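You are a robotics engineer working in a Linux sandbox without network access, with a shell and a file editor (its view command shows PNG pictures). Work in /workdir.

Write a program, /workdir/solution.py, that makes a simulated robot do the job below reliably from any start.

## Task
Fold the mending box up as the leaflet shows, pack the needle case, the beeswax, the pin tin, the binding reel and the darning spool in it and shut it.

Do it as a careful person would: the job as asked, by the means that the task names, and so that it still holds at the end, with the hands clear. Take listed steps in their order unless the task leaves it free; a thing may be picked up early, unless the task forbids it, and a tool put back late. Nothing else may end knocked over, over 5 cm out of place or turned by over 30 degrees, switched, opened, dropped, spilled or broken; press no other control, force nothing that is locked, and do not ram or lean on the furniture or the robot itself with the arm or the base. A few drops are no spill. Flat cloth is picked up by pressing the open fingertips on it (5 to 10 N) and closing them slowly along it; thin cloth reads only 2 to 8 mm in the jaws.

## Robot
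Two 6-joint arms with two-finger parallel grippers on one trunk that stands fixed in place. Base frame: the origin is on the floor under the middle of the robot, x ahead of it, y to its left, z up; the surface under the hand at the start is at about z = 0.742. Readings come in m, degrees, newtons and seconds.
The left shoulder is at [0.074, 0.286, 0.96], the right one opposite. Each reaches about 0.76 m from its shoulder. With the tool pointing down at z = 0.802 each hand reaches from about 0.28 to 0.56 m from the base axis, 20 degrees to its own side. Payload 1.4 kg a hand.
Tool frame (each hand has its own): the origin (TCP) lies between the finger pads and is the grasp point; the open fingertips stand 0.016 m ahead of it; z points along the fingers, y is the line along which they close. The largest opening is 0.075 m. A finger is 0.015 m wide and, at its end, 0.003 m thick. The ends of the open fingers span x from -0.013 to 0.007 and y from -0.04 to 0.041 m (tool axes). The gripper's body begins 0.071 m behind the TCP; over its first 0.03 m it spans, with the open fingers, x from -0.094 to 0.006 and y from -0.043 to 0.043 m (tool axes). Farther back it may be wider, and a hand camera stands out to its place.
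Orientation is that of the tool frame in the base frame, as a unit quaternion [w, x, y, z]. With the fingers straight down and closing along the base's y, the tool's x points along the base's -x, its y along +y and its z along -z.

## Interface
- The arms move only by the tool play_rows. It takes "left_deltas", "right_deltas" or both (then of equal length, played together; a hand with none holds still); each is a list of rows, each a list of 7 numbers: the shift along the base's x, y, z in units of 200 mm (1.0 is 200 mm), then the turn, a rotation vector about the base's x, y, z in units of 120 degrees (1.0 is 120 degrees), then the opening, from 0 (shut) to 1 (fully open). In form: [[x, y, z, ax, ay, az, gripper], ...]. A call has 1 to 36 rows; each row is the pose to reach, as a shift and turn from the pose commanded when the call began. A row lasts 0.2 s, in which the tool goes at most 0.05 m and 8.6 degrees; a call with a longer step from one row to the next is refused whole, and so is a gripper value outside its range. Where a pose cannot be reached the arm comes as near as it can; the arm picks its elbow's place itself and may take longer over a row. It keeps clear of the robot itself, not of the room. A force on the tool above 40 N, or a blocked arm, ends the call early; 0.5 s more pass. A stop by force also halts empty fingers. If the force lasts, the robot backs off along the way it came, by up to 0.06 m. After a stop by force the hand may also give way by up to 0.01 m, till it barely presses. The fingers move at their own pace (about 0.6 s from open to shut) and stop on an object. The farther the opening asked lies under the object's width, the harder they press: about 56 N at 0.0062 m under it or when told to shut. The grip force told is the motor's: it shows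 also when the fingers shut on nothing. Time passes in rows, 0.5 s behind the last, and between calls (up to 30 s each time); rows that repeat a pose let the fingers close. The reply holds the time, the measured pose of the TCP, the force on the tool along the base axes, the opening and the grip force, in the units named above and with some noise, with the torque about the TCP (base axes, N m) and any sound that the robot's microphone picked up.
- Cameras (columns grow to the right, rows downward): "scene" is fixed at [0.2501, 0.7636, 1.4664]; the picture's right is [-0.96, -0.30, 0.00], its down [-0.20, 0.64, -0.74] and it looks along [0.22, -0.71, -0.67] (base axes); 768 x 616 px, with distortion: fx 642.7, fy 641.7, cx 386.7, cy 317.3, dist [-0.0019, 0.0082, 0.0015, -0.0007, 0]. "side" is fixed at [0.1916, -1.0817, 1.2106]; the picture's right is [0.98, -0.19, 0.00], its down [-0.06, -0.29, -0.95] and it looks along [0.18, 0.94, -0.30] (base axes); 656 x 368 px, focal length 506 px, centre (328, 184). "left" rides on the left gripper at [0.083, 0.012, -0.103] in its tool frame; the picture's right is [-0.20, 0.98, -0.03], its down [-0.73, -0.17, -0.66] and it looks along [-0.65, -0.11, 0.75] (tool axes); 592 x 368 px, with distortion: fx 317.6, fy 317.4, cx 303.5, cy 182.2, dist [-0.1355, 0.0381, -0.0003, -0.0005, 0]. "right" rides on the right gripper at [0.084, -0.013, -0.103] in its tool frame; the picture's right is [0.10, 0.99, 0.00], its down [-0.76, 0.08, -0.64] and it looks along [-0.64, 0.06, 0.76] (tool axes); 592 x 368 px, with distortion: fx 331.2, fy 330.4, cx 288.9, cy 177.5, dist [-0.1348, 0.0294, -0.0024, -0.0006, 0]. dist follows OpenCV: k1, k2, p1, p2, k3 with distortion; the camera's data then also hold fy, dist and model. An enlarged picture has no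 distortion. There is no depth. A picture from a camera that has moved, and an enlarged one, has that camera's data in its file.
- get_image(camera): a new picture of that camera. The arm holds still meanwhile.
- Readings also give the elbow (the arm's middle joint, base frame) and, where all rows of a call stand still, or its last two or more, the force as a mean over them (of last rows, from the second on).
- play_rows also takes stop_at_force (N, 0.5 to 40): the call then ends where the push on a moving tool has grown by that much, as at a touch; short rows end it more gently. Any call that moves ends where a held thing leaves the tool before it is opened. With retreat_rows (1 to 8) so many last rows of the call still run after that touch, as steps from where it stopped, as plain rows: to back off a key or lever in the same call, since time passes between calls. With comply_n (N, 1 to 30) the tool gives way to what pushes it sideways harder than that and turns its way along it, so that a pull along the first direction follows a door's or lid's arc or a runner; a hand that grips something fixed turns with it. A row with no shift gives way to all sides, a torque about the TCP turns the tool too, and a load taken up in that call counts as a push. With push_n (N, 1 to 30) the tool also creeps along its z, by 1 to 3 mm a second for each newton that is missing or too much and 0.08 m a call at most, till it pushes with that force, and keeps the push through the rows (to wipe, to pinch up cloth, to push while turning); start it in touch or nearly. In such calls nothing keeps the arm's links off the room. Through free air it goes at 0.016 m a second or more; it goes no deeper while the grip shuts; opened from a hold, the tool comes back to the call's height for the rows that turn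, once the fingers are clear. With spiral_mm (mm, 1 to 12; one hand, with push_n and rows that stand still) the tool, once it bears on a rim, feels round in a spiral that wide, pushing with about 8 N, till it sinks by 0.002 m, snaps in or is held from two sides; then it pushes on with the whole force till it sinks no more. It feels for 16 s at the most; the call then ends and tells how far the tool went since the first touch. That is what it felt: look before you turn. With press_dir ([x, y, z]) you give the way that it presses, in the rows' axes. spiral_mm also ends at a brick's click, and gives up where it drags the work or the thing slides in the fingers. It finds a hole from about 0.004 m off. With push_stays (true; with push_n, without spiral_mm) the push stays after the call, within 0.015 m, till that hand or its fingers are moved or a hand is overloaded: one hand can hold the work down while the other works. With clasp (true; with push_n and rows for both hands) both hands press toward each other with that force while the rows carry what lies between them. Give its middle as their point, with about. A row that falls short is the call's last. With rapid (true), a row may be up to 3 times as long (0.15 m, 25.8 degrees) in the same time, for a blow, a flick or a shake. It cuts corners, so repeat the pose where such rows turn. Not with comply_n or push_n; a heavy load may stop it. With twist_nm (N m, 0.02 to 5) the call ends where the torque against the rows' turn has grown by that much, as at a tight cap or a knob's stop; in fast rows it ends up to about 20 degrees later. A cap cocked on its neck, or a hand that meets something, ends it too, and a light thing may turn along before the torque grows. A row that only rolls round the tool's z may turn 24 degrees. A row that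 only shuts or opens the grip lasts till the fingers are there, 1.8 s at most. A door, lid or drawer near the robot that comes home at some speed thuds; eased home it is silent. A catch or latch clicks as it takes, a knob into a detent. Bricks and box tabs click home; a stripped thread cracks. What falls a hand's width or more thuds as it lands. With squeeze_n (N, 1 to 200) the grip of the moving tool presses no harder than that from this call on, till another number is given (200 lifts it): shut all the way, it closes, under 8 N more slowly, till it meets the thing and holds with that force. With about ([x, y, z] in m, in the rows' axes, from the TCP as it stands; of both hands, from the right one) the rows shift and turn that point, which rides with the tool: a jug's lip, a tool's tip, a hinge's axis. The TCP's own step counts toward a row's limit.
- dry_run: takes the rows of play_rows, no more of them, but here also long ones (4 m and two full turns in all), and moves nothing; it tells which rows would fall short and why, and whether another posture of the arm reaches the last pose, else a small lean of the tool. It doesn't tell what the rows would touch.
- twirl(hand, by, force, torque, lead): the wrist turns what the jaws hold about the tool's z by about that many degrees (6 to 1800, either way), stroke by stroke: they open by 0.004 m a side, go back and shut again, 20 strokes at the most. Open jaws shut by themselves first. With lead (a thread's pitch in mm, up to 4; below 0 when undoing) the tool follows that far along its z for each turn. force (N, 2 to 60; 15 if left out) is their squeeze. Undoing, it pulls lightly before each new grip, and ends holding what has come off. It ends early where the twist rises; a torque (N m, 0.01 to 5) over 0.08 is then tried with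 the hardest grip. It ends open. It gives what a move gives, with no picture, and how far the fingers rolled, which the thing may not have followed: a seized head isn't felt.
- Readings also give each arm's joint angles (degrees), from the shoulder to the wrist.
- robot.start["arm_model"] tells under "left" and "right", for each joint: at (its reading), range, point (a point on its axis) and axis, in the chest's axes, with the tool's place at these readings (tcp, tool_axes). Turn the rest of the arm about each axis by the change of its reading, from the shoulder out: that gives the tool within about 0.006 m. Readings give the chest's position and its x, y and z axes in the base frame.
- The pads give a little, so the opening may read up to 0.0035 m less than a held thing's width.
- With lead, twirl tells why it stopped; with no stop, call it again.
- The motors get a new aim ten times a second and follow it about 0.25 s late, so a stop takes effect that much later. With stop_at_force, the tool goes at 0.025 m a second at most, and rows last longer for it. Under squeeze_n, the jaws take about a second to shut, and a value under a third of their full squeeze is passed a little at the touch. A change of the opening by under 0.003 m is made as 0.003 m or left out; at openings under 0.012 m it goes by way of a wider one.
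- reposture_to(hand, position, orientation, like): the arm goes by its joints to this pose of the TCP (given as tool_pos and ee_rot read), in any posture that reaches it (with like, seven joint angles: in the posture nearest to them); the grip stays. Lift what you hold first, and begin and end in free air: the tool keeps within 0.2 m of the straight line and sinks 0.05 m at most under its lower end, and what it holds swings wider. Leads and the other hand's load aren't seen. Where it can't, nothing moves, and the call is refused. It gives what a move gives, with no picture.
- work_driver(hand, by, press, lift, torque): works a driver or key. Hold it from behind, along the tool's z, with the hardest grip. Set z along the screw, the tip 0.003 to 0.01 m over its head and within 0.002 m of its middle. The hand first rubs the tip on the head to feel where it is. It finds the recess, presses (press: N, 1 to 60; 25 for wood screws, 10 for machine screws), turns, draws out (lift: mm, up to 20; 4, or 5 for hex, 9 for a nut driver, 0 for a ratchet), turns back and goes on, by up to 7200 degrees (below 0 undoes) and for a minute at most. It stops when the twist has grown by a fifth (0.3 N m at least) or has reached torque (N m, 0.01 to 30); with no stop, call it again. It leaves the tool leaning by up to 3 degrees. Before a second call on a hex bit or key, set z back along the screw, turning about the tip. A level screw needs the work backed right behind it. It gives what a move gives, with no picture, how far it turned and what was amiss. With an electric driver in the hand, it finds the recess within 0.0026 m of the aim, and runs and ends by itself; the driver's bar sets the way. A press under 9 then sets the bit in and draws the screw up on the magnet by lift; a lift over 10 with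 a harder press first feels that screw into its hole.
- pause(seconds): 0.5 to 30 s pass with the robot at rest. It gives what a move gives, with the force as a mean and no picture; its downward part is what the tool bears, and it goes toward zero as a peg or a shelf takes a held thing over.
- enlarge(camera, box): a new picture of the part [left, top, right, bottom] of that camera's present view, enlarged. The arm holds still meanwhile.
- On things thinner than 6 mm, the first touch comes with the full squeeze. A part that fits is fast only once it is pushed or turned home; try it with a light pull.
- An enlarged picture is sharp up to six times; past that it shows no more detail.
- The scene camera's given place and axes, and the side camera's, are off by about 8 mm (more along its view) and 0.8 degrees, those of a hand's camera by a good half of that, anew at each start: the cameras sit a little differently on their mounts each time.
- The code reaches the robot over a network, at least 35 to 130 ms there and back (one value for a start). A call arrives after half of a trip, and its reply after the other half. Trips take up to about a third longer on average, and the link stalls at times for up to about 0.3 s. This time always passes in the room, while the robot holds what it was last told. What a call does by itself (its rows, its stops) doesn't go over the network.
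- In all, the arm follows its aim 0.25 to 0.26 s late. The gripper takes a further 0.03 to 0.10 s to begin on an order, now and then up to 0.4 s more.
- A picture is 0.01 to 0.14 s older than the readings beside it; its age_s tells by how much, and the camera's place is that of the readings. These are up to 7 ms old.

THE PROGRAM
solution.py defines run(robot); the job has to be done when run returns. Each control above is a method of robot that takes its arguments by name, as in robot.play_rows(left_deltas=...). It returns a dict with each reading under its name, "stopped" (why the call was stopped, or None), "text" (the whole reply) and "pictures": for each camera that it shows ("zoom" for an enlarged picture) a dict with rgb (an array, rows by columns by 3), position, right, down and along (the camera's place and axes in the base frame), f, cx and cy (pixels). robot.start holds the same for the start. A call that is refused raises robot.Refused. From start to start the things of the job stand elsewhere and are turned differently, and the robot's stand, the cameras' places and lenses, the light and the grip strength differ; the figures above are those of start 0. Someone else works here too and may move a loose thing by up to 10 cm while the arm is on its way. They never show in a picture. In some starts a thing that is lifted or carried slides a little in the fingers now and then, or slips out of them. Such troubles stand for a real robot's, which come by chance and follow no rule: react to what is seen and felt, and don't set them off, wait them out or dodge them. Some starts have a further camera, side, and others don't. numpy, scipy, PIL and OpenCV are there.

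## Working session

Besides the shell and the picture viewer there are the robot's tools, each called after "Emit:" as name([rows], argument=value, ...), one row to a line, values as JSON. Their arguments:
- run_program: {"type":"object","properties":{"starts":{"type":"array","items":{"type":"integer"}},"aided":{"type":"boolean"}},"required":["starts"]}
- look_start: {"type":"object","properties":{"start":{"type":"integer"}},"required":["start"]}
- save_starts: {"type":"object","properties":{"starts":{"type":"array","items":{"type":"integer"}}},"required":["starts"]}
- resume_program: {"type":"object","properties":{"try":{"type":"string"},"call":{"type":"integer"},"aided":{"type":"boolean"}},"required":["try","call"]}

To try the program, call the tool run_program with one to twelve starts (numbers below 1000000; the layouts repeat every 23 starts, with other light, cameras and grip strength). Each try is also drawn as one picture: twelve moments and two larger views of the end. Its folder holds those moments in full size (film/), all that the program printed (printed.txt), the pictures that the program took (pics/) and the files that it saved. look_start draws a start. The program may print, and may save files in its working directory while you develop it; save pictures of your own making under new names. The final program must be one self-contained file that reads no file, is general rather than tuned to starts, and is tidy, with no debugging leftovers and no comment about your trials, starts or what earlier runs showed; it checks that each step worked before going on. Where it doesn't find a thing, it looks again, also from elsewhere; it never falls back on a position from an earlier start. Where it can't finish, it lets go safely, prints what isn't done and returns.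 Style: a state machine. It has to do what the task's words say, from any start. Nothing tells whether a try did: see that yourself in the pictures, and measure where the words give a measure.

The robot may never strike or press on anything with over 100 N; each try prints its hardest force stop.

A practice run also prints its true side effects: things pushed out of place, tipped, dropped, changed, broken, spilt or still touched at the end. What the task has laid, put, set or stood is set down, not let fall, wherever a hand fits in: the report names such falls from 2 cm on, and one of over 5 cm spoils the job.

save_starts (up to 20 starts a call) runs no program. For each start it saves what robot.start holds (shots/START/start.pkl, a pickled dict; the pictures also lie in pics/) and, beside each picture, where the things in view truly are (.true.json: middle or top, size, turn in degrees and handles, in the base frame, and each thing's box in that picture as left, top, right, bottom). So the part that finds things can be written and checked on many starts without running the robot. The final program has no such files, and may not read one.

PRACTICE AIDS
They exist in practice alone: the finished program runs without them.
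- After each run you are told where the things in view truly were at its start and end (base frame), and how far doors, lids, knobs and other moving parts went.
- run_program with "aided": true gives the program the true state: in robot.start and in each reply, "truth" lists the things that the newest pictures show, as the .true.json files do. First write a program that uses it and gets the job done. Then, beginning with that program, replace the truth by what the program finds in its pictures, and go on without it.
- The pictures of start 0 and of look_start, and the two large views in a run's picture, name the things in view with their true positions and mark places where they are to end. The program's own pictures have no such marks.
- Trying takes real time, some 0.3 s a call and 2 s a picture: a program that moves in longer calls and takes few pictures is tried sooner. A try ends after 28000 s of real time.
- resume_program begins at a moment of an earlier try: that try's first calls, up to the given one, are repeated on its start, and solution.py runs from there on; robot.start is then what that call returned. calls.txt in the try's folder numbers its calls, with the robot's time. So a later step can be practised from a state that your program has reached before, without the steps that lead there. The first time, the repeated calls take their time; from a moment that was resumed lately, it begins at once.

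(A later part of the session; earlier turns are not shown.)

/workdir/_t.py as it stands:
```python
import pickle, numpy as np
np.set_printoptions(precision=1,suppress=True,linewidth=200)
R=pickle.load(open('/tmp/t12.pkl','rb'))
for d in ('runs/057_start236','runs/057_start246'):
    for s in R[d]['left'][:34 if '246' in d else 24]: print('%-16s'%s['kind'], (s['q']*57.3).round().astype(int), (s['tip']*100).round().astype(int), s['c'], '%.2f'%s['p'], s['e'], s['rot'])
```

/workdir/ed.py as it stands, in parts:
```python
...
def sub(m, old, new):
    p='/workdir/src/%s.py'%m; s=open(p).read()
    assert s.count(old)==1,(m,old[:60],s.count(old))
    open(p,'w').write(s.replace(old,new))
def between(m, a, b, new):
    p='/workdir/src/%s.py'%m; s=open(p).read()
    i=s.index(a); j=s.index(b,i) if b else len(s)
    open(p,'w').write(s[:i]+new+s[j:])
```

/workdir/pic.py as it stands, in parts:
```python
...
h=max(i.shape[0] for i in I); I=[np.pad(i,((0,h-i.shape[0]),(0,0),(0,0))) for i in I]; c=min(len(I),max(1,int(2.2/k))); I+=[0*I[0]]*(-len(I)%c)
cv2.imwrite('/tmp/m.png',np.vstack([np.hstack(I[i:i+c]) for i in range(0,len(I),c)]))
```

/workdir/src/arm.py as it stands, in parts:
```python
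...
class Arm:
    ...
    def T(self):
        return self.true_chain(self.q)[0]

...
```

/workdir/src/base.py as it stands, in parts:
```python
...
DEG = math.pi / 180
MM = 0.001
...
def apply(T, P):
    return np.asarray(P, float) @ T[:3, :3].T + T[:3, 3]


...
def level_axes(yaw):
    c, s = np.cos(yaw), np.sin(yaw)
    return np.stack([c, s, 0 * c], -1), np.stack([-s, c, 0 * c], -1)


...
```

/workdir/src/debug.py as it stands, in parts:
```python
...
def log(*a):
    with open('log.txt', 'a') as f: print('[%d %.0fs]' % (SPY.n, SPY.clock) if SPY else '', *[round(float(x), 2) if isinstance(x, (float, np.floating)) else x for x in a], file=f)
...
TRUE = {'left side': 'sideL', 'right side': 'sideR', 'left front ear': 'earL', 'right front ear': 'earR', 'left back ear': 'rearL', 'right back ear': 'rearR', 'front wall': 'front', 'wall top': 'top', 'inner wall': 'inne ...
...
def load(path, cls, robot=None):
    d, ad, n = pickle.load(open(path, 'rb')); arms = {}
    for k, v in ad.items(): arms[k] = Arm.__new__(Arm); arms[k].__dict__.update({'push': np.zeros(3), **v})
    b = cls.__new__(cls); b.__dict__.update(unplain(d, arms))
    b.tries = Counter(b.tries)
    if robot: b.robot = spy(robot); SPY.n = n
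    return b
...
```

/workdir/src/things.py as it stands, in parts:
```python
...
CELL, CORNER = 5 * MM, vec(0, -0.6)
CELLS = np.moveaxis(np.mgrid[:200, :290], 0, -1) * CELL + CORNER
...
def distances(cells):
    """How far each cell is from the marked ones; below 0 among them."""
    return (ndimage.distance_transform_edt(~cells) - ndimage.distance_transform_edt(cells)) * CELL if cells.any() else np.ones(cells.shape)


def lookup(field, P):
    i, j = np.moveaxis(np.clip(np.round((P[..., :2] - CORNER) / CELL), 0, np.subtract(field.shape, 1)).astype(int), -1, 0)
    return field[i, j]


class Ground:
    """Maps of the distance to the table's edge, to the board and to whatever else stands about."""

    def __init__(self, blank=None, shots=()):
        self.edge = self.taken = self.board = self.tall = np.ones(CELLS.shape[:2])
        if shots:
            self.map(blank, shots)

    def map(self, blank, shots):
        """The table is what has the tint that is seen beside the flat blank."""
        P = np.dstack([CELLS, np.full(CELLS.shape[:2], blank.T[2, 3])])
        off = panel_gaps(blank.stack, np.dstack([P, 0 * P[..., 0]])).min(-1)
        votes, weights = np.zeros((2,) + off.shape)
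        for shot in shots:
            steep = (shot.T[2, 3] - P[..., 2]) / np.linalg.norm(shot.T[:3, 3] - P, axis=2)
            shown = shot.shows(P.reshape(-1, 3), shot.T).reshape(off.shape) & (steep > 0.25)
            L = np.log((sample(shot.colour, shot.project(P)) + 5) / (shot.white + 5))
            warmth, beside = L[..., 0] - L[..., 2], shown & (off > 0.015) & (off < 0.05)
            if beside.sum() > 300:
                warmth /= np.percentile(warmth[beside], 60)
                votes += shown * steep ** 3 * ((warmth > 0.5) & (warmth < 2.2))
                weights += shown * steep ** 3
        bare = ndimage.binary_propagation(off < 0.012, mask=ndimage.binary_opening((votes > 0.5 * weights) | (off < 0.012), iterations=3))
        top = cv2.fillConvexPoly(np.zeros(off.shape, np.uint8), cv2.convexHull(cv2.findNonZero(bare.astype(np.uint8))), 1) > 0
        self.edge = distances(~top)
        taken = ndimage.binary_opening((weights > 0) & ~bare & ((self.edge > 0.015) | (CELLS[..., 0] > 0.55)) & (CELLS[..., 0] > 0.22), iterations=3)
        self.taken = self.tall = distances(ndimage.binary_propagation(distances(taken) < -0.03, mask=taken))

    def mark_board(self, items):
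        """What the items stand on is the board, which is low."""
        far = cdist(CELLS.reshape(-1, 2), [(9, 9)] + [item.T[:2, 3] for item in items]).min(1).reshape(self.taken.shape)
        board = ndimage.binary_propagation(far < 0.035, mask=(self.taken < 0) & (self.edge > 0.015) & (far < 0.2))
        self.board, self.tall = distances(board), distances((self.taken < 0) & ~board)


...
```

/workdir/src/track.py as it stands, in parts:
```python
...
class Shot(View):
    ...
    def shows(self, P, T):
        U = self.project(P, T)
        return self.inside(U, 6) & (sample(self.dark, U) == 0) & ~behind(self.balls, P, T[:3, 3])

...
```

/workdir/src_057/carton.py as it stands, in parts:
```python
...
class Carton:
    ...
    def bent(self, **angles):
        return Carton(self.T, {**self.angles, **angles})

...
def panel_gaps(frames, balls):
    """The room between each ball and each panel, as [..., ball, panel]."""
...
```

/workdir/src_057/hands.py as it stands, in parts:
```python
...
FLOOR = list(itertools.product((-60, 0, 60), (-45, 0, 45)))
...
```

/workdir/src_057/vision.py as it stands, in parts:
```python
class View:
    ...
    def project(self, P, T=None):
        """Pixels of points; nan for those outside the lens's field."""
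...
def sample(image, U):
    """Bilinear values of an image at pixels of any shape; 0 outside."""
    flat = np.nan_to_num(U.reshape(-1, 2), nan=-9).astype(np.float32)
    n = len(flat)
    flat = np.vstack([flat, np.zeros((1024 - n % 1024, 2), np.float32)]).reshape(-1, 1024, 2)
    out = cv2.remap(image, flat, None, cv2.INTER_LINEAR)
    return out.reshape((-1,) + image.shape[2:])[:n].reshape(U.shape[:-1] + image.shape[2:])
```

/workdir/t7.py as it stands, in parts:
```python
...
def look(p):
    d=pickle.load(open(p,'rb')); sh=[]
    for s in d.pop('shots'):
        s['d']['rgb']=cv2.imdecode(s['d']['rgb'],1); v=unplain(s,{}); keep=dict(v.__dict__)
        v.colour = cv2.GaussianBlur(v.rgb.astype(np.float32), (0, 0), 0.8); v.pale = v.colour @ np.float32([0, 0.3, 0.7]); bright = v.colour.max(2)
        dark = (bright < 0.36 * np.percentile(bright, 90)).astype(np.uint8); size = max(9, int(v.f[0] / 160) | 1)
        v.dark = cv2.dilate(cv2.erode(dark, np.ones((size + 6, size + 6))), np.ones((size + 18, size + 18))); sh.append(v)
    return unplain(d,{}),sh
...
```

```bash
cd /workdir && cat src/base.py src/bench.py && cat t7.py py.sh dev.py ed.py && ls runs | tail -30
```

```text
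import itertools
import math
import re
from collections import Counter, namedtuple
from contextlib import suppress
from functools import cached_property

import numpy as np
import cv2
from scipy import ndimage
from scipy.optimize import least_squares
from scipy.spatial.distance import cdist
from scipy.spatial.transform import Rotation as Rot

DEG = math.pi / 180
MM = 0.001
UP = np.array([0.0, 0.0, 1.0])


def vec(*a):
    return np.array(a, float)


def unit(v):
    v = np.asarray(v, float)
    return v / np.linalg.norm(v)


def rot(v):
    """Rotation matrix of a rotation vector."""
    return cv2.Rodrigues(np.asarray(v, float))[0]


def rotvec(R):
    return Rot.from_matrix(R).as_rotvec()


def pose(R=None, p=(0, 0, 0)):
    T = np.eye(4)
    if R is not None:
        T[:3, :3] = R
    T[:3, 3] = p
    return T


def inv(T):
    return pose(T[:3, :3].T, -T[:3, :3].T @ T[:3, 3])


def apply(T, P):
    return np.asarray(P, float) @ T[:3, :3].T + T[:3, 3]


def turn_about(point, axis, angle):
    R = rot(np.asarray(axis, float) * angle)
    return pose(R, point - R @ point)


def blend(A, B, t):
    return pose(rot(rotvec(B[:3, :3] @ A[:3, :3].T) * t) @ A[:3, :3], A[:3, 3] + t * (B[:3, 3] - A[:3, 3]))


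def apart(A, B):
    """Distance and angle between two poses."""
    return np.linalg.norm(A[:3, 3] - B[:3, 3]), np.linalg.norm(rotvec(B[:3, :3] @ A[:3, :3].T))


def shifted(T, d):
    T = T.copy()
    T[..., :3, 3] += d
    return T


def backed(T, distance):
    return shifted(T, -distance * T[:3, 2])


def aimed(z, x):
    """Tool orientation with the fingers along z and the camera side as near to x as can be."""
    z, x = unit(z), np.asarray(x, float)
    x = unit(x - z * (z @ x))
    return np.column_stack([x, np.cross(z, x), z])


def level_axes(yaw):
    c, s = np.cos(yaw), np.sin(yaw)
    return np.stack([c, s, 0 * c], -1), np.stack([-s, c, 0 * c], -1)


def heading(T):
    return math.atan2(T[1, 0], T[0, 0])


def wrap(angle):
    return (angle + math.pi) % (2 * math.pi) - math.pi


class Stuck(Exception):
    """A step cannot be carried out as things stand."""


class Cramped(Stuck):
    """There is no place on the bench where the hands can do a step."""


# ---------------------------------------------------------------------------------------------
# The bench: what is known about the surroundings, and safe travel through them
# ---------------------------------------------------------------------------------------------

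PARKING = [vec(swing, -28, 114, 70, 90, 0) * DEG for swing in (-45, -62, -25, -80, 0, 22)]


class Bench(Rig):
    def __init__(self, robot):
        super().__init__(robot)
        self.random = np.random.default_rng(1)
        self.fixed = {name: View(pic) for name, pic in robot.start['pictures'].items() if name in ('scene', 'side')}
        self.lenses = {arm.side: robot.start['pictures'][arm.side] for arm in self.arms}
        for arm in self.arms:
            arm.parking = sorted(PARKING, key=lambda q: self.hidden_by(arm.balls(q, OPEN)))
        self.table = 0.742
        self.box, self.ground = None, Ground()
        self.white, self.items = {}, {}
        self.mind()

    def contains(self, point):
        return (np.abs(apply(inv(self.box.T), point)[:2]) < vec(HALF_W, HALF_D) * MM).all()

    def loose_items(self):
        return [item for item in self.items.values() if not self.contains(item.T[:3, 3])]

    def mind(self, but=None):
        """Keep clear of all items outside the carton but the named one."""
        self.things = np.vstack([vec(9, 9, 9, 0)] + [item.balls for item in self.loose_items() if item.name != but])

    def adopt(self, box):
        """Take this for the carton's state; what is in it goes along."""
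        M = box.T @ inv(self.box.T)
        self.items.update({name: item.placed(M @ item.T) for name, item in self.items.items() if self.contains(item.T[:3, 3])})
        self.box = box

    def hidden_by(self, balls):
        """How much of the space in front of the robot the balls hide from the scene camera, in steps of 2 percent."""
        P = np.mgrid[0.2:0.65:0.03, -0.3:0.5:0.03, 0.75:0.86:0.1].reshape(3, -1).T
        return round(50 * behind(balls, P, self.fixed['scene'].T[:3, 3]).mean())

    def own_room(self, arm, B):
        """The least room between an arm's balls and the robot's trunk or its own shoulder. A pose that is only commanded needs it too."""
        shelf = box_distance(B[..., :3] - arm.errors[8:11], (-0.3, -0.5, 0), (0.16, 0.5, 0.865))
        trunk = np.minimum(shelf, np.hypot(B[..., 0] + 0.02, B[..., 1]) - 0.06) - B[..., 3]
        hand, shoulder = B[..., LINKS:, :], B[..., :4, :] + vec(0, 0, -0.04, 0.012) * np.eye(4)[:, :1]
        own = np.linalg.norm(hand[..., None, :3] - shoulder[..., None, :, :3], axis=-1) - hand[..., 3:] - shoulder[..., None, :, 3]
        return np.minimum(trunk[..., 3:].min(-1), own.min((-1, -2)))

    def room(self, arm, B):
        """The same, with the things that stand about."""
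        height = B[..., 2] - self.table
        about = np.minimum(np.maximum(lookup(self.ground.tall, B), height - TALL), np.maximum(lookup(self.ground.board, B), height - BOARD) + 0.025) - B[..., 3]
        low = height - B[..., 3] < 0.08
        about[low] = np.minimum(about[low], ball_gap(B[low][:, None], self.things) + 0.014)
        return np.minimum(self.own_room(arm, B), about.min(-1))

    def clearances(self, arm, Q, gap):
        """For each posture, the arm's room from what stands about, from the other arm, the table and the carton."""
        other = self.other(arm)
        others = np.vstack([other.balls(q, other.gap) for q in (other.q, other.goal + other.lean(other.goal, other.push))])
        B = np.concatenate([arm.balls(Q, gap), arm.balls(Q, arm.gap)[:, LINKS:LINKS + FINGERS]], 1)
        return np.stack([self.room(arm, B), ball_gap(B, others), (B[..., 2] - B[..., 3]).min(-1) - self.table,
                         panel_gaps(self.box.stack, B).min((1, 2)) if self.box else np.ones(len(Q))], 1)

    def travel(self, arm, q, gap=None, margin=0.025):
        """Take an arm to joint readings q, round everything in its way."""
        gap = arm.gap if gap is None else gap
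        ends = np.array([arm.goal, q])
        least = np.minimum(self.clearances(arm, ends, gap) - 2 * MM, margin)

        def passable(a, b):
            P = np.linspace(a, b, int(np.abs(b - a) @ vec(0.55, 0.55, 0.4, 0.22, 0.2, 0.13) / 0.015) + 2)
            needed = np.minimum(margin, least + 0.06 * np.abs(P[:, None] - ends).max(2, keepdims=True)).min(1)
            return all((self.clearances(arm, P[k], gap) >= needed[k]).all() for k in (slice(1, None, 8), slice(None)))

        def raised(p, height, back=0):
            return np.clip(arm.reach(shifted(backed(arm.true_chain(p)[0], back), UP * height)), arm.low, arm.high)

        def routes():
            yield [q]
            for height in (0.04, 0.09, 0.15):
                yield [raised(arm.goal, height), raised(q, height), q]
                ups = [raised(p, *self.random.uniform(-0.03, 0.12, 2)) for p in (arm.goal, q)]
                via = np.mean(ups, 0) + self.random.uniform() * (PARKING[0] - np.mean(ups, 0)) * (0, 1, 1, 0, 0, 0)
                via = np.clip(via + self.random.normal(size=6) * (5 + tries / 10) * DEG, arm.low, arm.high)
                yield [[via, q], [ups[0], via, ups[1], q], [via, ups[1], q], [ups[0], via, q]][tries % 4]

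        route = next((route for route in routes() if all(passable(a, b) for a, b in zip([arm.goal] + route, route))), None)
        if route is None:
            raise Stuck('no free way for the %s arm' % arm.side)
        self.play({arm: [(p, gap, np.zeros(3)) for p in route]}, 0.22, 40)
        if np.greater(apart(arm.T, arm.aim), (0.008, 2 * DEG)).any():
            log('   astray', arm.side, np.divide(apart(arm.T, arm.aim), (MM, DEG)), arm.bias / MM)  #D
            self.take(self.robot.pause(seconds=0.5))
            arm.restart()
            self.play({arm: [(q, gap, np.zeros(3))]})

    def park(self, *arms, clear_of=()):
        """Stand the arms aside where they hide least, clear of each other and of these sets of balls."""
        for arm in arms + arms[:-1]:
            other = self.other(arm)
            balls = np.vstack([other.balls(other.goal, other.gap), *clear_of])
            q = max(arm.parking, key=lambda q: min(ball_gap(arm.balls(q, OPEN), balls), 0.06))
            if np.abs(arm.goal - q).max() > DEG:
                self.travel(arm, q)

    def vantage(self, arm, point, distance, bearing=None):
        """A posture from which the hand's camera looks down on the point, if wished from this bearing; or None."""
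        Q = self.random.uniform(vec(-30, -20, 35, -30, 40, -112), vec(85, 80, 140, 84, 140, 112), (40000, 6)) * DEG
        C = arm.camera(Q)
        toward = point - C[:, :3, 3]
        far = np.linalg.norm(toward, axis=1)
        toward /= far[:, None]
        wish = -UP if bearing is None else -unit(UP + 0.7 * level_axes(bearing)[0])
        cost = 3 * np.abs(np.log(far / distance)) + 2 * np.linalg.norm(toward - wish, axis=1) + 0.4 * np.abs(Q - arm.goal).max(1)
        centred = np.where((toward * C[:, :3, 2]).sum(1) > 0.97)[0]
        Q = Q[centred[np.argsort(cost[centred])[:150]]]
        Q = Q[self.clearances(arm, Q, OPEN).min(1) > 0.035] if len(Q) else Q
        return Q[0] if len(Q) else None
from dev import *
def look(p):
    d=pickle.load(open(p,'rb')); sh=[]
    for s in d.pop('shots'):
        s['d']['rgb']=cv2.imdecode(s['d']['rgb'],1); v=unplain(s,{}); keep=dict(v.__dict__)
        v.colour = cv2.GaussianBlur(v.rgb.astype(np.float32), (0, 0), 0.8); v.pale = v.colour @ np.float32([0, 0.3, 0.7]); bright = v.colour.max(2)
        dark = (bright < 0.36 * np.percentile(bright, 90)).astype(np.uint8); size = max(9, int(v.f[0] / 160) | 1)
        v.dark = cv2.dilate(cv2.erode(dark, np.ones((size + 6, size + 6))), np.ones((size + 18, size + 18))); sh.append(v)
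    return unplain(d,{}),sh
if __name__=='__main__':
  for p in sys.argv[1:]:
    d,sh=look(p); t=time.time(); g=d['guess'].bent(); r=find_carton(g,sh,.032,12,d['worked']); tr=d['true']
    print(p[-8:-4],len(sh),'%.0fs'%(time.time()-t),'%d %.2f'%share(r.found),'%.1fmm'%(apart(tr.T,r.box.T)[0]/MM),{k:round(r.box[k]) for k in ('back','lid','flap','wingL','wingR')},[k for k in r.box.loose if in_doubt(r,sh,k,k in d['worked'])])
#!/bin/bash
cd /workdir; cat > /workdir/_t.py; python3 /workdir/_t.py "$@"
import pickle,sys,glob,time,os
MODS='base carton vision track things arm bench watch ways plan hands job debug'.split()
for m in MODS: exec(compile(open(f'/workdir/src/{m}.py').read(),f'/workdir/src/{m}.py','exec'))
np.set_printoptions(linewidth=200,suppress=True,precision=3)
"""tiny patch helpers"""
def sub(m, old, new):
    p='/workdir/src/%s.py'%m; s=open(p).read()
    assert s.count(old)==1,(m,old[:60],s.count(old))
    open(p,'w').write(s.replace(old,new))
def between(m, a, b, new):
    p='/workdir/src/%s.py'%m; s=open(p).read()
    i=s.index(a); j=s.index(b,i) if b else len(s)
    open(p,'w').write(s[:i]+new+s[j:])
052_start214
052_start215
053_start213
054_start213
055_start213
056_start216
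056_start217
056_start218
056_start219
056_start220
056_start221
056_start222
056_start223
056_start224
056_start225
056_start226
056_start227
057_start228
057_start229
057_start232
057_start233
057_start234
057_start235
057_start236
057_start237
057_start239
057_start246
057_start247
057_start250
058_start236
```

```bash
cd /workdir && ls runs/*/ground.pkl | wc -l && ./py.sh <<'EOF'
from t7 import *
d,sh=look('runs/057_start232/ground.pkl')
print({k:(v.get('centre'),v.get('size'),v.get('yaw')) for k,v in d['truth'].items() if 'centre' in v and k not in TRUE})
print(len(sh))
ims=[]
for st in (232,228,235,237,239,250):
    d,sh=look('runs/057_start%d/ground.pkl'%st)
    box=d['box'].bent()
    g=Ground(box,sh)
    # mosaic
    P=np.dstack([CELLS,np.full(CELLS.shape[:2],box.T[2,3])])
    acc=np.zeros(P.shape);w=np.zeros(P.shape[:2])
    for shot in sh:
        steep = (shot.T[2, 3] - P[..., 2]) / np.linalg.norm(shot.T[:3, 3] - P, axis=2)
        shown = shot.shows(P.reshape(-1, 3), shot.T).reshape(w.shape) & (steep > 0.25)
        c=sample(shot.colour, shot.project(P))/shot.white*220
        acc+=np.nan_to_num(c)*(shown*steep**3)[...,None]; w+=shown*steep**3
    im=np.clip(acc/np.maximum(w,1e-6)[...,None],0,255).astype(np.uint8)
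    im=cv2.resize(im,None,fx=2,fy=2,interpolation=cv2.INTER_NEAREST)
    e=cv2.resize(g.edge,None,fx=2,fy=2)
    im[np.abs(e)<0.003]=(255,0,0)
    im=np.ascontiguousarray(im[::-1,::-1,::-1]); cv2.putText(im,str(st),(5,20),0,0.7,(0,255,0),2)
    ims.append(im)
cv2.imwrite('/tmp/m.png',np.vstack([np.hstack(ims[:3]),np.hstack(ims[3:])]))
EOF
```

```text
36
{'mending box': ([0.414, 0.161, 0.747], [0.183, 0.153, 0.003], -82.0), 'needle case': ([0.581, -0.021, 0.763], [0.052, 0.031, 0.017], 46.0), 'beeswax': ([0.478, -0.058, 0.764], [0.046, 0.029, 0.019], -92.0), 'pin tin': ([0.568, -0.206, 0.764], [0.038, 0.038, 0.02], -148.0), 'binding reel': ([0.56, -0.127, 0.764], [0.036, 0.036, 0.02], -40.0), 'darning spool': ([0.475, -0.13, 0.768], [0.028, 0.028, 0.028], 173.0)}
26
```

View /tmp/m.png

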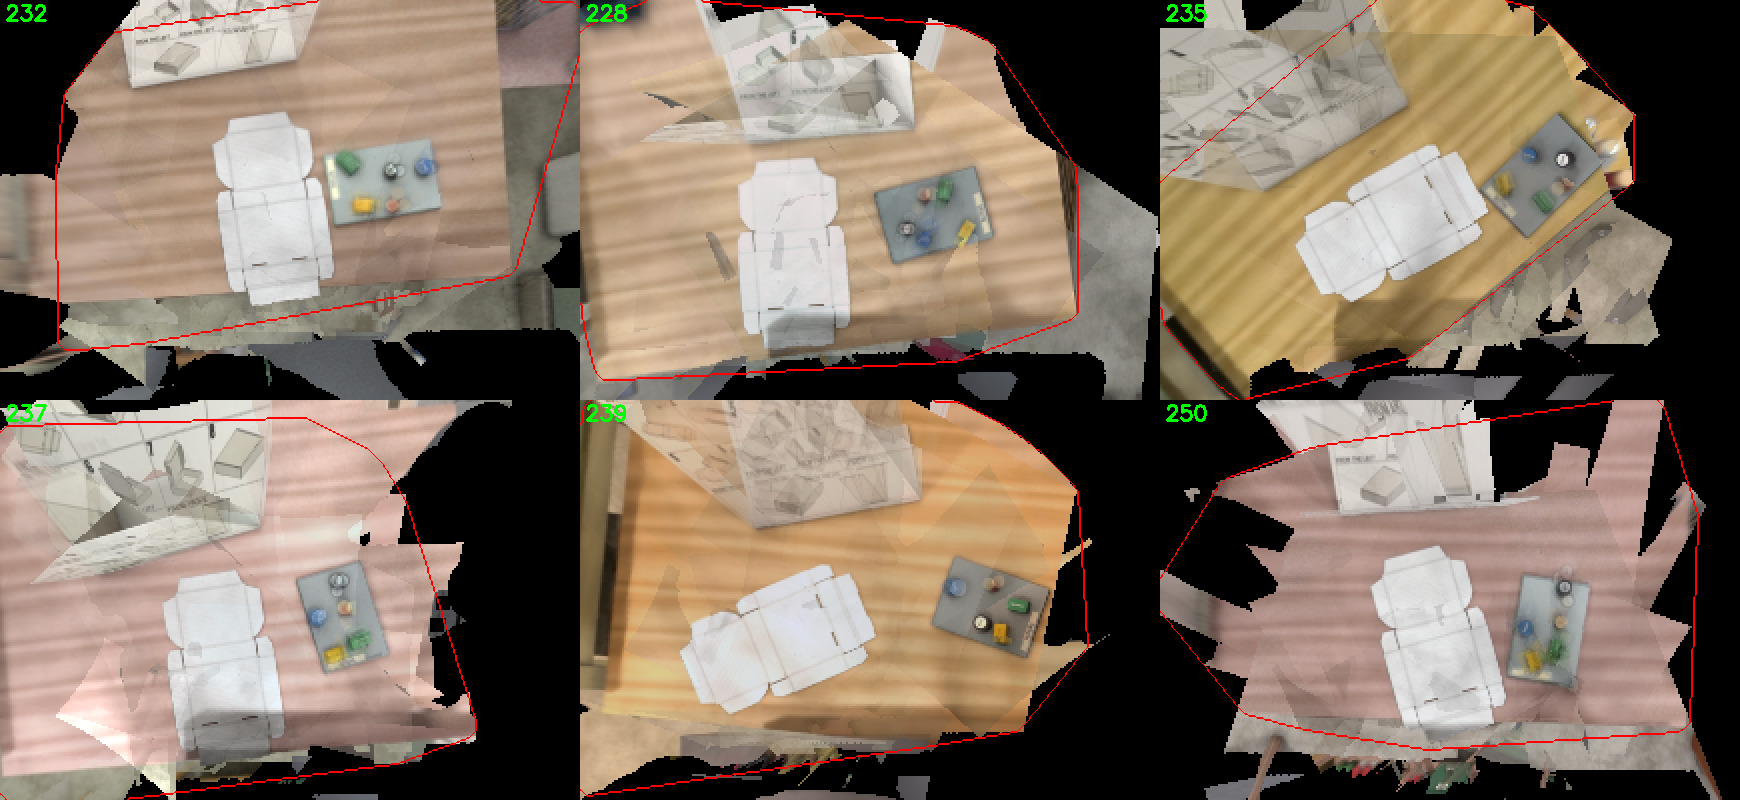

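```bash
cd /workdir && ./py.sh <<'EOF'
from t7 import *
out={}
for p in sorted(glob.glob('runs/*/ground.pkl')):
    st=p.split('/')[1]
    if st[:3] in('053','054','055','058'): continue
    d,sh=look(p)
    box=d['box'].bent()
    P=np.dstack([CELLS,np.full(CELLS.shape[:2],box.T[2,3])])
    off = panel_gaps(box.stack, np.dstack([P, 0 * P[..., 0]])).min(-1)
    L=[];W=[]
    for shot in sh:
        steep = (shot.T[2, 3] - P[..., 2]) / np.linalg.norm(shot.T[:3, 3] - P, axis=2)
        shown = shot.shows(P.reshape(-1, 3), shot.T).reshape(off.shape) & (steep > 0.25)
        L.append(np.nan_to_num(np.log((sample(shot.colour, shot.project(P)) + 5) / (shot.white + 5))).astype(np.float16)); W.append((shown*steep**3).astype(np.float16))
    out[st]=(off,np.array(L),np.array(W),box.T)
pickle.dump(out,open('/tmp/g.pkl','wb'))
print(len(out))
EOF
./py.sh <<'EOF'
from dev import *
out=pickle.load(open('/tmp/g.pkl','rb'))
ims=[]
for st,(off,Ls,Ws,T) in out.items():
    acc=np.zeros(off.shape+(2,));w=np.zeros(off.shape)
    for L,W in zip(Ls.astype(float),Ws.astype(float)):
        beside=(W>0)&(off>0.015)&(off<0.05)
        if beside.sum()>300:
            c=(L[...,0]-L[...,2])+1j*(L[...,0]+L[...,2]-2*L[...,1])*0.58
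            ref=c[beside][np.argsort(c[beside].real)[int(.45*beside.sum()):int(.75*beside.sum())]].mean()
            z=c/ref
            acc+=np.dstack([z.real,z.imag])*W[...,None]; w+=W
    z=acc/np.maximum(w,1e-6)[...,None]
    im=np.dstack([128+z[...,1]*400,128+0*w,128+(z[...,0]-1)*200]); im[w==0]=0
    im=np.ascontiguousarray(np.clip(im,0,255).astype(np.uint8)[:130][::-1,::-1]); cv2.putText(im,st[-3:],(5,20),0,0.6,(0,255,0),2)
    ims.append(im)
while len(ims)%6: ims.append(ims[0]*0)
cv2.imwrite('/tmp/m.png',np.vstack([np.hstack(ims[i:i+6]) for i in range(0,len(ims),6)]))
EOF
```

```text
36
```

View /tmp/m.png

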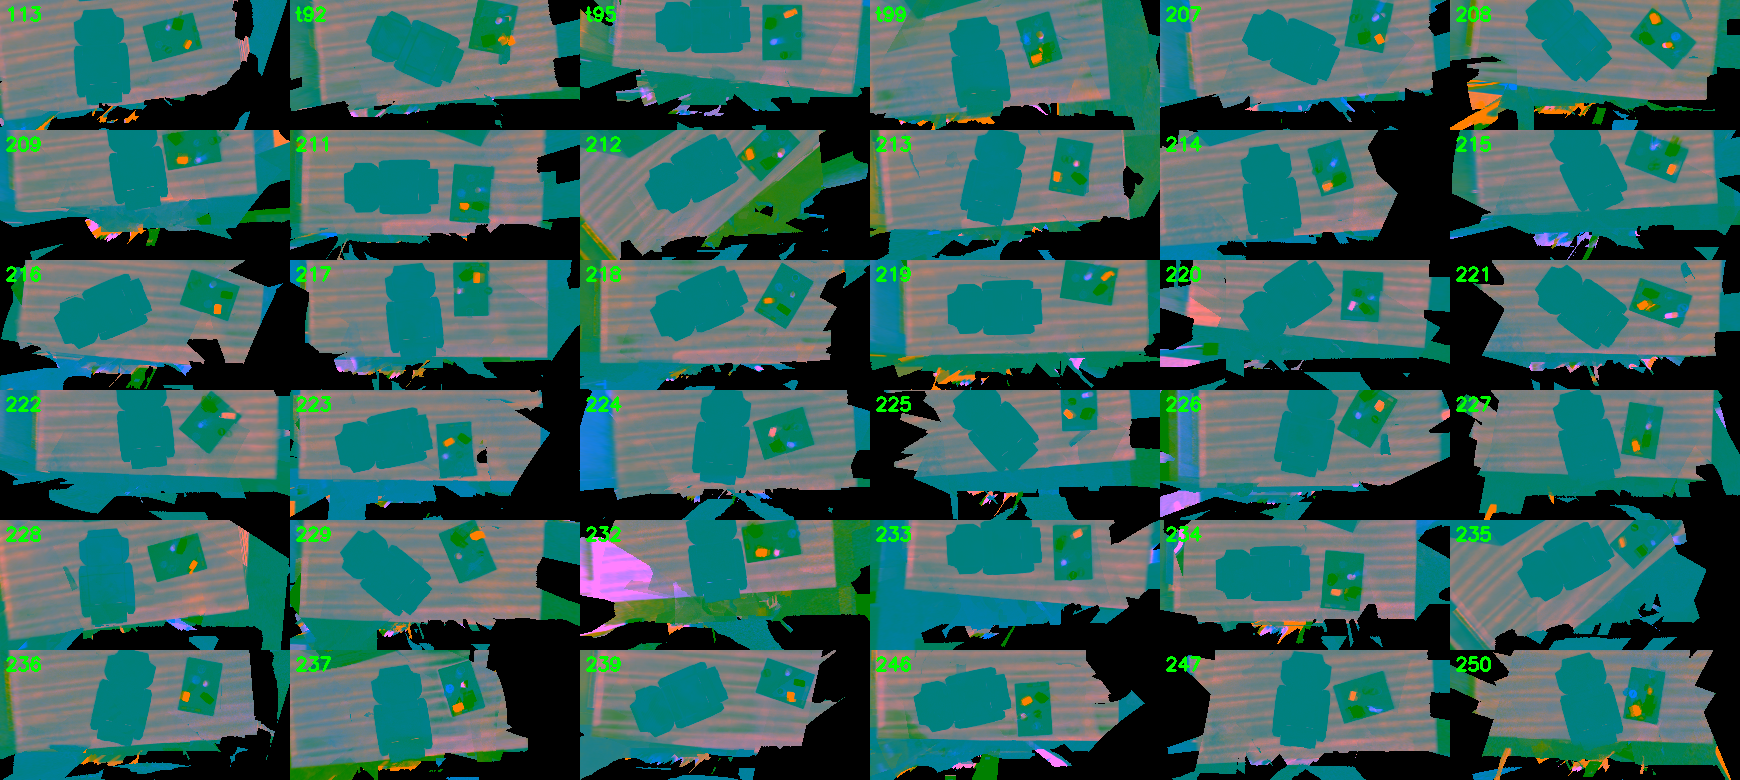

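```bash
cd /workdir && python3 - <<'EOF'
from ed import *
between('things','''            warmth, beside = L[..., 0]''','''        taken = ndimage.binary_opening(''','''            tint, beside = L @ (1 + 0.6j, -1.2j, -1 + 0.6j), shown & (off > 0.015) & (off < 0.05)
            if beside.sum() > 300:
                usual = np.array_split(np.sort(tint[beside]), 5)[3].mean()
                votes += shown * steep ** 3 * (np.abs(tint / usual - 1.3) < 0.8)
                weights += shown * steep ** 3
        bare = ndimage.binary_propagation(off < 0.012, mask=ndimage.binary_opening((votes > 0.5 * weights) | (off < 0.012), iterations=3))
        top = cv2.fillConvexPoly(np.zeros(off.shape, np.uint8), cv2.convexHull(cv2.findNonZero(bare.astype(np.uint8))), 1) > 0
        self.edge = np.minimum(distances(~top), near_edge(np.select([off < 0.012, off > 0.25, bare, weights > 0], [0, 0, -1, 1], 0.1)))
''')
sub('things','''class Ground:''','''def near_edge(outside):
    """How far each cell lies beyond the straight line that cuts off the greatest sum of `outside` on the robot's side."""
    cuts = []
    for normal in level_axes(np.arange(-60, 61) * DEG)[0]:
        ahead = CELLS @ normal[:2]
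        sums = np.cumsum(np.bincount(((ahead - ahead.min()) / CELL).astype(int).ravel(), outside.ravel()))
        cuts.append((sums.max(), ahead - ahead.min() - (sums.argmax() + 1) * CELL))
    return max(cuts, key=lambda cut: cut[0])[1]


class Ground:''')
EOF
cat > t16.py <<'EOF'
from t7 import *
ims=[]
for p in sorted(glob.glob('runs/*/ground.pkl')):
    st=p.split('/')[1]
    if st[:3] in('053','054','055','058') or (sys.argv[1:] and st[:3] not in sys.argv[1:]): continue
    d,sh=look(p)
    box=d['box'].bent()
    g=Ground(box,sh); g.mark_board(d['items'].values())
    P=np.dstack([CELLS,np.full(CELLS.shape[:2],box.T[2,3])])
    acc=np.zeros(P.shape);w=np.zeros(P.shape[:2])
    for shot in sh:
        steep = (shot.T[2, 3] - P[..., 2]) / np.linalg.norm(shot.T[:3, 3] - P, axis=2)
        shown = shot.shows(P.reshape(-1, 3), shot.T).reshape(w.shape) & (steep > 0.25)
        c=sample(shot.colour, shot.project(P))/shot.white*220
        acc+=np.nan_to_num(c)*(shown*steep**3)[...,None]; w+=shown*steep**3
    im=np.clip(acc/np.maximum(w,1e-6)[...,None],0,255).astype(np.uint8)
    im[np.abs(g.edge)<0.0051]=(255,0,0); im[np.abs(g.board-.003)<0.004]=(0,255,0); im[np.abs(g.tall-.003)<0.004]=(0,0,255)
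    print(st,[round(float(lookup(g.edge,i.T[:3,3])),2) for i in d['items'].values()], 'floor', lookup(g.edge,apply(box.T,np.c_[FLOOR,np.zeros(9)]*MM)).min().round(3))
    im=np.ascontiguousarray(im[:160][::-1,::-1,::-1]); cv2.putText(im,st[-3:],(5,20),0,0.6,(0,255,0),2)
    ims.append(im)
while len(ims)%6: ims.append(ims[0]*0)
cv2.imwrite('/tmp/m.png',np.vstack([np.hstack(ims[i:i+6]) for i in range(0,len(ims),6)]))
EOF
python3 t16.py
```

```text
044_start113 [0.35, 0.25, 0.24, 0.27, 0.34] floor 0.139
044_start92 [0.28, 0.27, 0.38, 0.29, 0.3] floor 0.174
044_start95 [0.3, 0.36, 0.16, 0.26, 0.21] floor 0.194
044_start99 [0.26, 0.24, 0.33, 0.35, 0.33] floor 0.117
052_start207 [0.28, 0.27, 0.38, 0.29, 0.3] floor 0.169
052_start208 [0.3, 0.37, 0.26, 0.22, 0.28] floor 0.157
052_start209 [0.3, 0.2, 0.26, 0.28, 0.19] floor 0.092
052_start211 [0.15, 0.15, 0.22, 0.22, 0.28] floor 0.178
052_start212 [0.09, 0.19, 0.2, 0.15, 0.09] floor 0.209
052_start213 [0.21, 0.22, 0.3, 0.35, 0.28] floor 0.129
052_start214 [0.26, 0.24, 0.33, 0.33, 0.32] floor 0.11
052_start215 [0.24, 0.18, 0.2, 0.28, 0.3] floor 0.105
056_start216 [0.37, 0.21, 0.24, 0.28, 0.27] floor 0.176
056_start217 [0.4, 0.36, 0.32, 0.23, 0.32] floor 0.11
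056_start218 [0.27, 0.32, 0.3, 0.23, 0.24] floor 0.246
056_start219 [0.29, 0.26, 0.37, 0.36, 0.29] floor 0.172
056_start220 [0.16, 0.17, 0.24, 0.29, 0.23] floor 0.129
056_start221 [0.3, 0.25, 0.23, 0.28, 0.19] floor 0.127
056_start222 [0.35, 0.3, 0.22, 0.2, 0.25] floor 0.153
056_start223 [-0.07, -0.15, -0.13, -0.08, -0.2] floor -0.025
056_start224 [0.22, 0.29, 0.31, 0.3, 0.23] floor 0.172
056_start225 [0.25, 0.25, 0.31, 0.28, 0.28] floor 0.098
056_start226 [0.31, 0.32, 0.26, 0.34, 0.34] floor 0.17
056_start227 [0.15, 0.33, 0.25, 0.18, 0.24] floor 0.073
057_start228 [0.31, 0.26, 0.25, 0.28, 0.35] floor 0.142
057_start229 [0.4, 0.34, 0.37, 0.34, 0.29] floor 0.133
057_start232 [0.3, 0.2, 0.28, 0.27, 0.19] floor 0.096
057_start233 [0.3, 0.35, 0.15, 0.25, 0.21] floor 0.194
057_start234 [-0.12, -0.06, -0.02, -0.08, -0.02] floor 0.174
057_start235 [0.08, 0.17, 0.19, 0.12, 0.08] floor 0.203
057_start236 [0.21, 0.23, 0.3, 0.27, 0.25] floor 0.123
057_start237 [0.22, 0.24, 0.3, 0.23, 0.22] floor 0.111
057_start239 [0.16, 0.18, 0.33, 0.23, 0.23] floor 0.176
057_start246 [0.2, 0.18, 0.12, 0.07, 0.11] floor 0.135
057_start247 [0.25, 0.32, 0.34, 0.3, 0.26] floor 0.203
057_start250 [0.18, 0.16, 0.24, 0.33, 0.25] floor 0.076
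```

View /tmp/m.png

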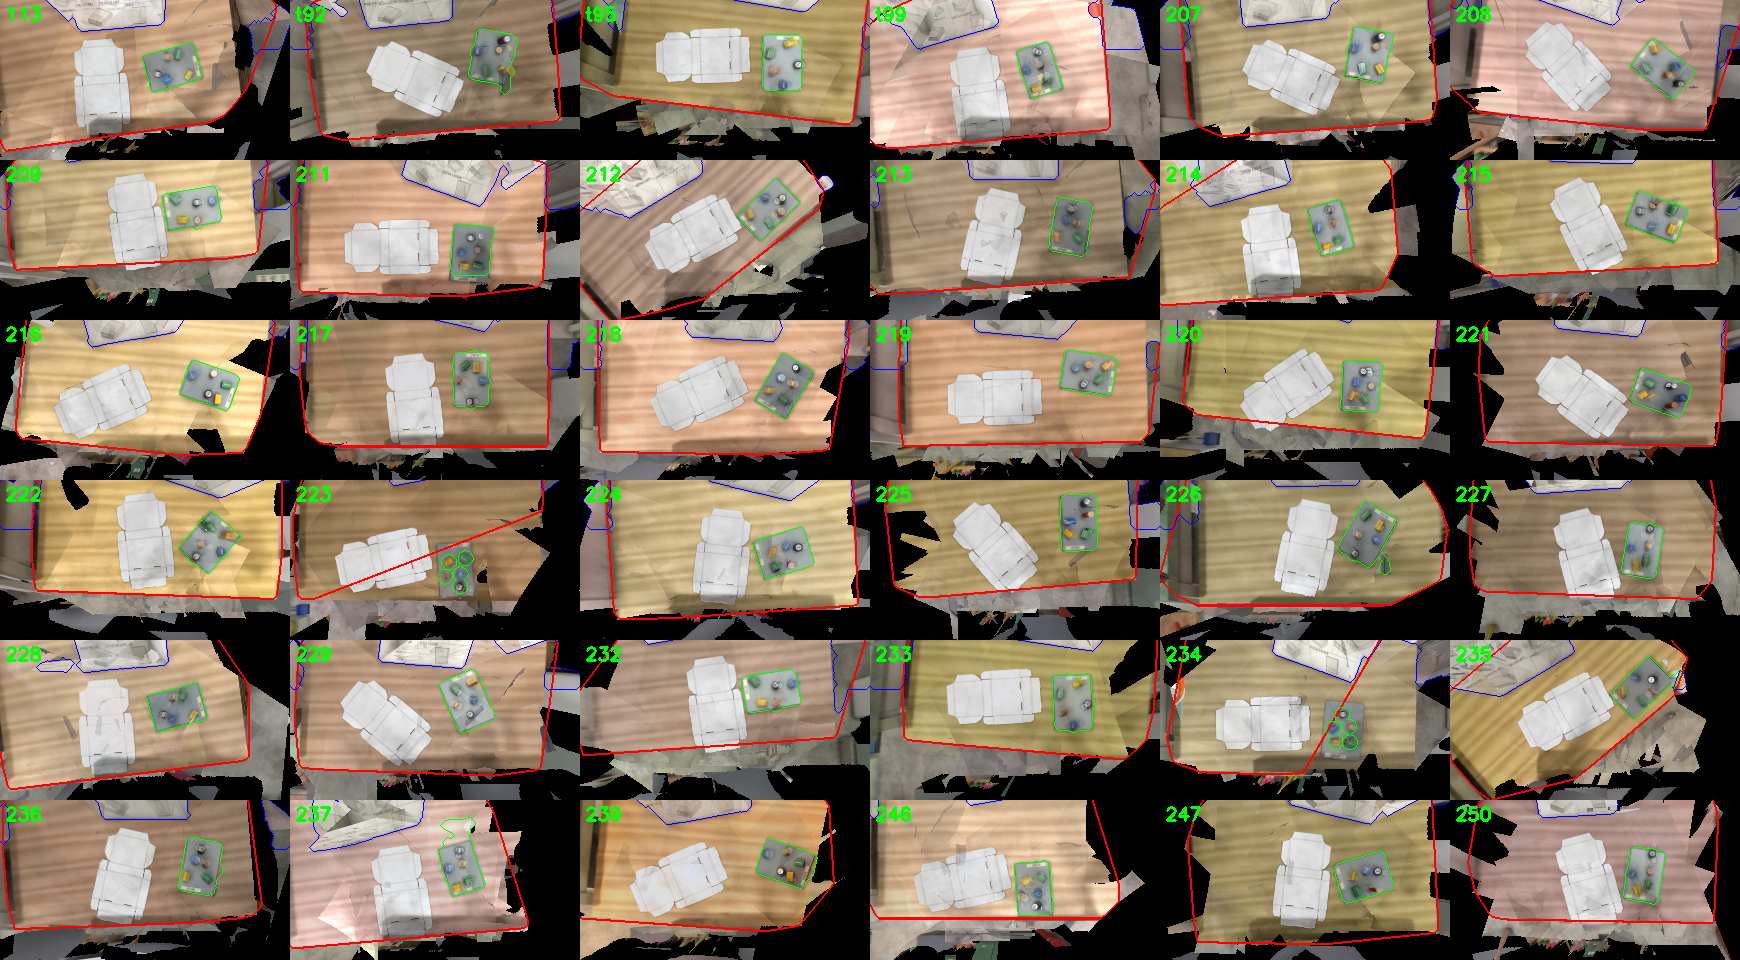

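```bash
cd /workdir && python3 - <<'EOF'
from ed import *
sub('things','np.select([off < 0.012, off > 0.25, bare, weights > 0], [0, 0, -1, 1], 0.1)','np.select([off < 0.012, bare, weights > 0], [0, -2, 1], 0.1) * top')
EOF
python3 t16.py | awk '{print $1,$2,$3,$4,$5,$6,$8}' | column -c 200
```

```text
bash: column: command not found
```

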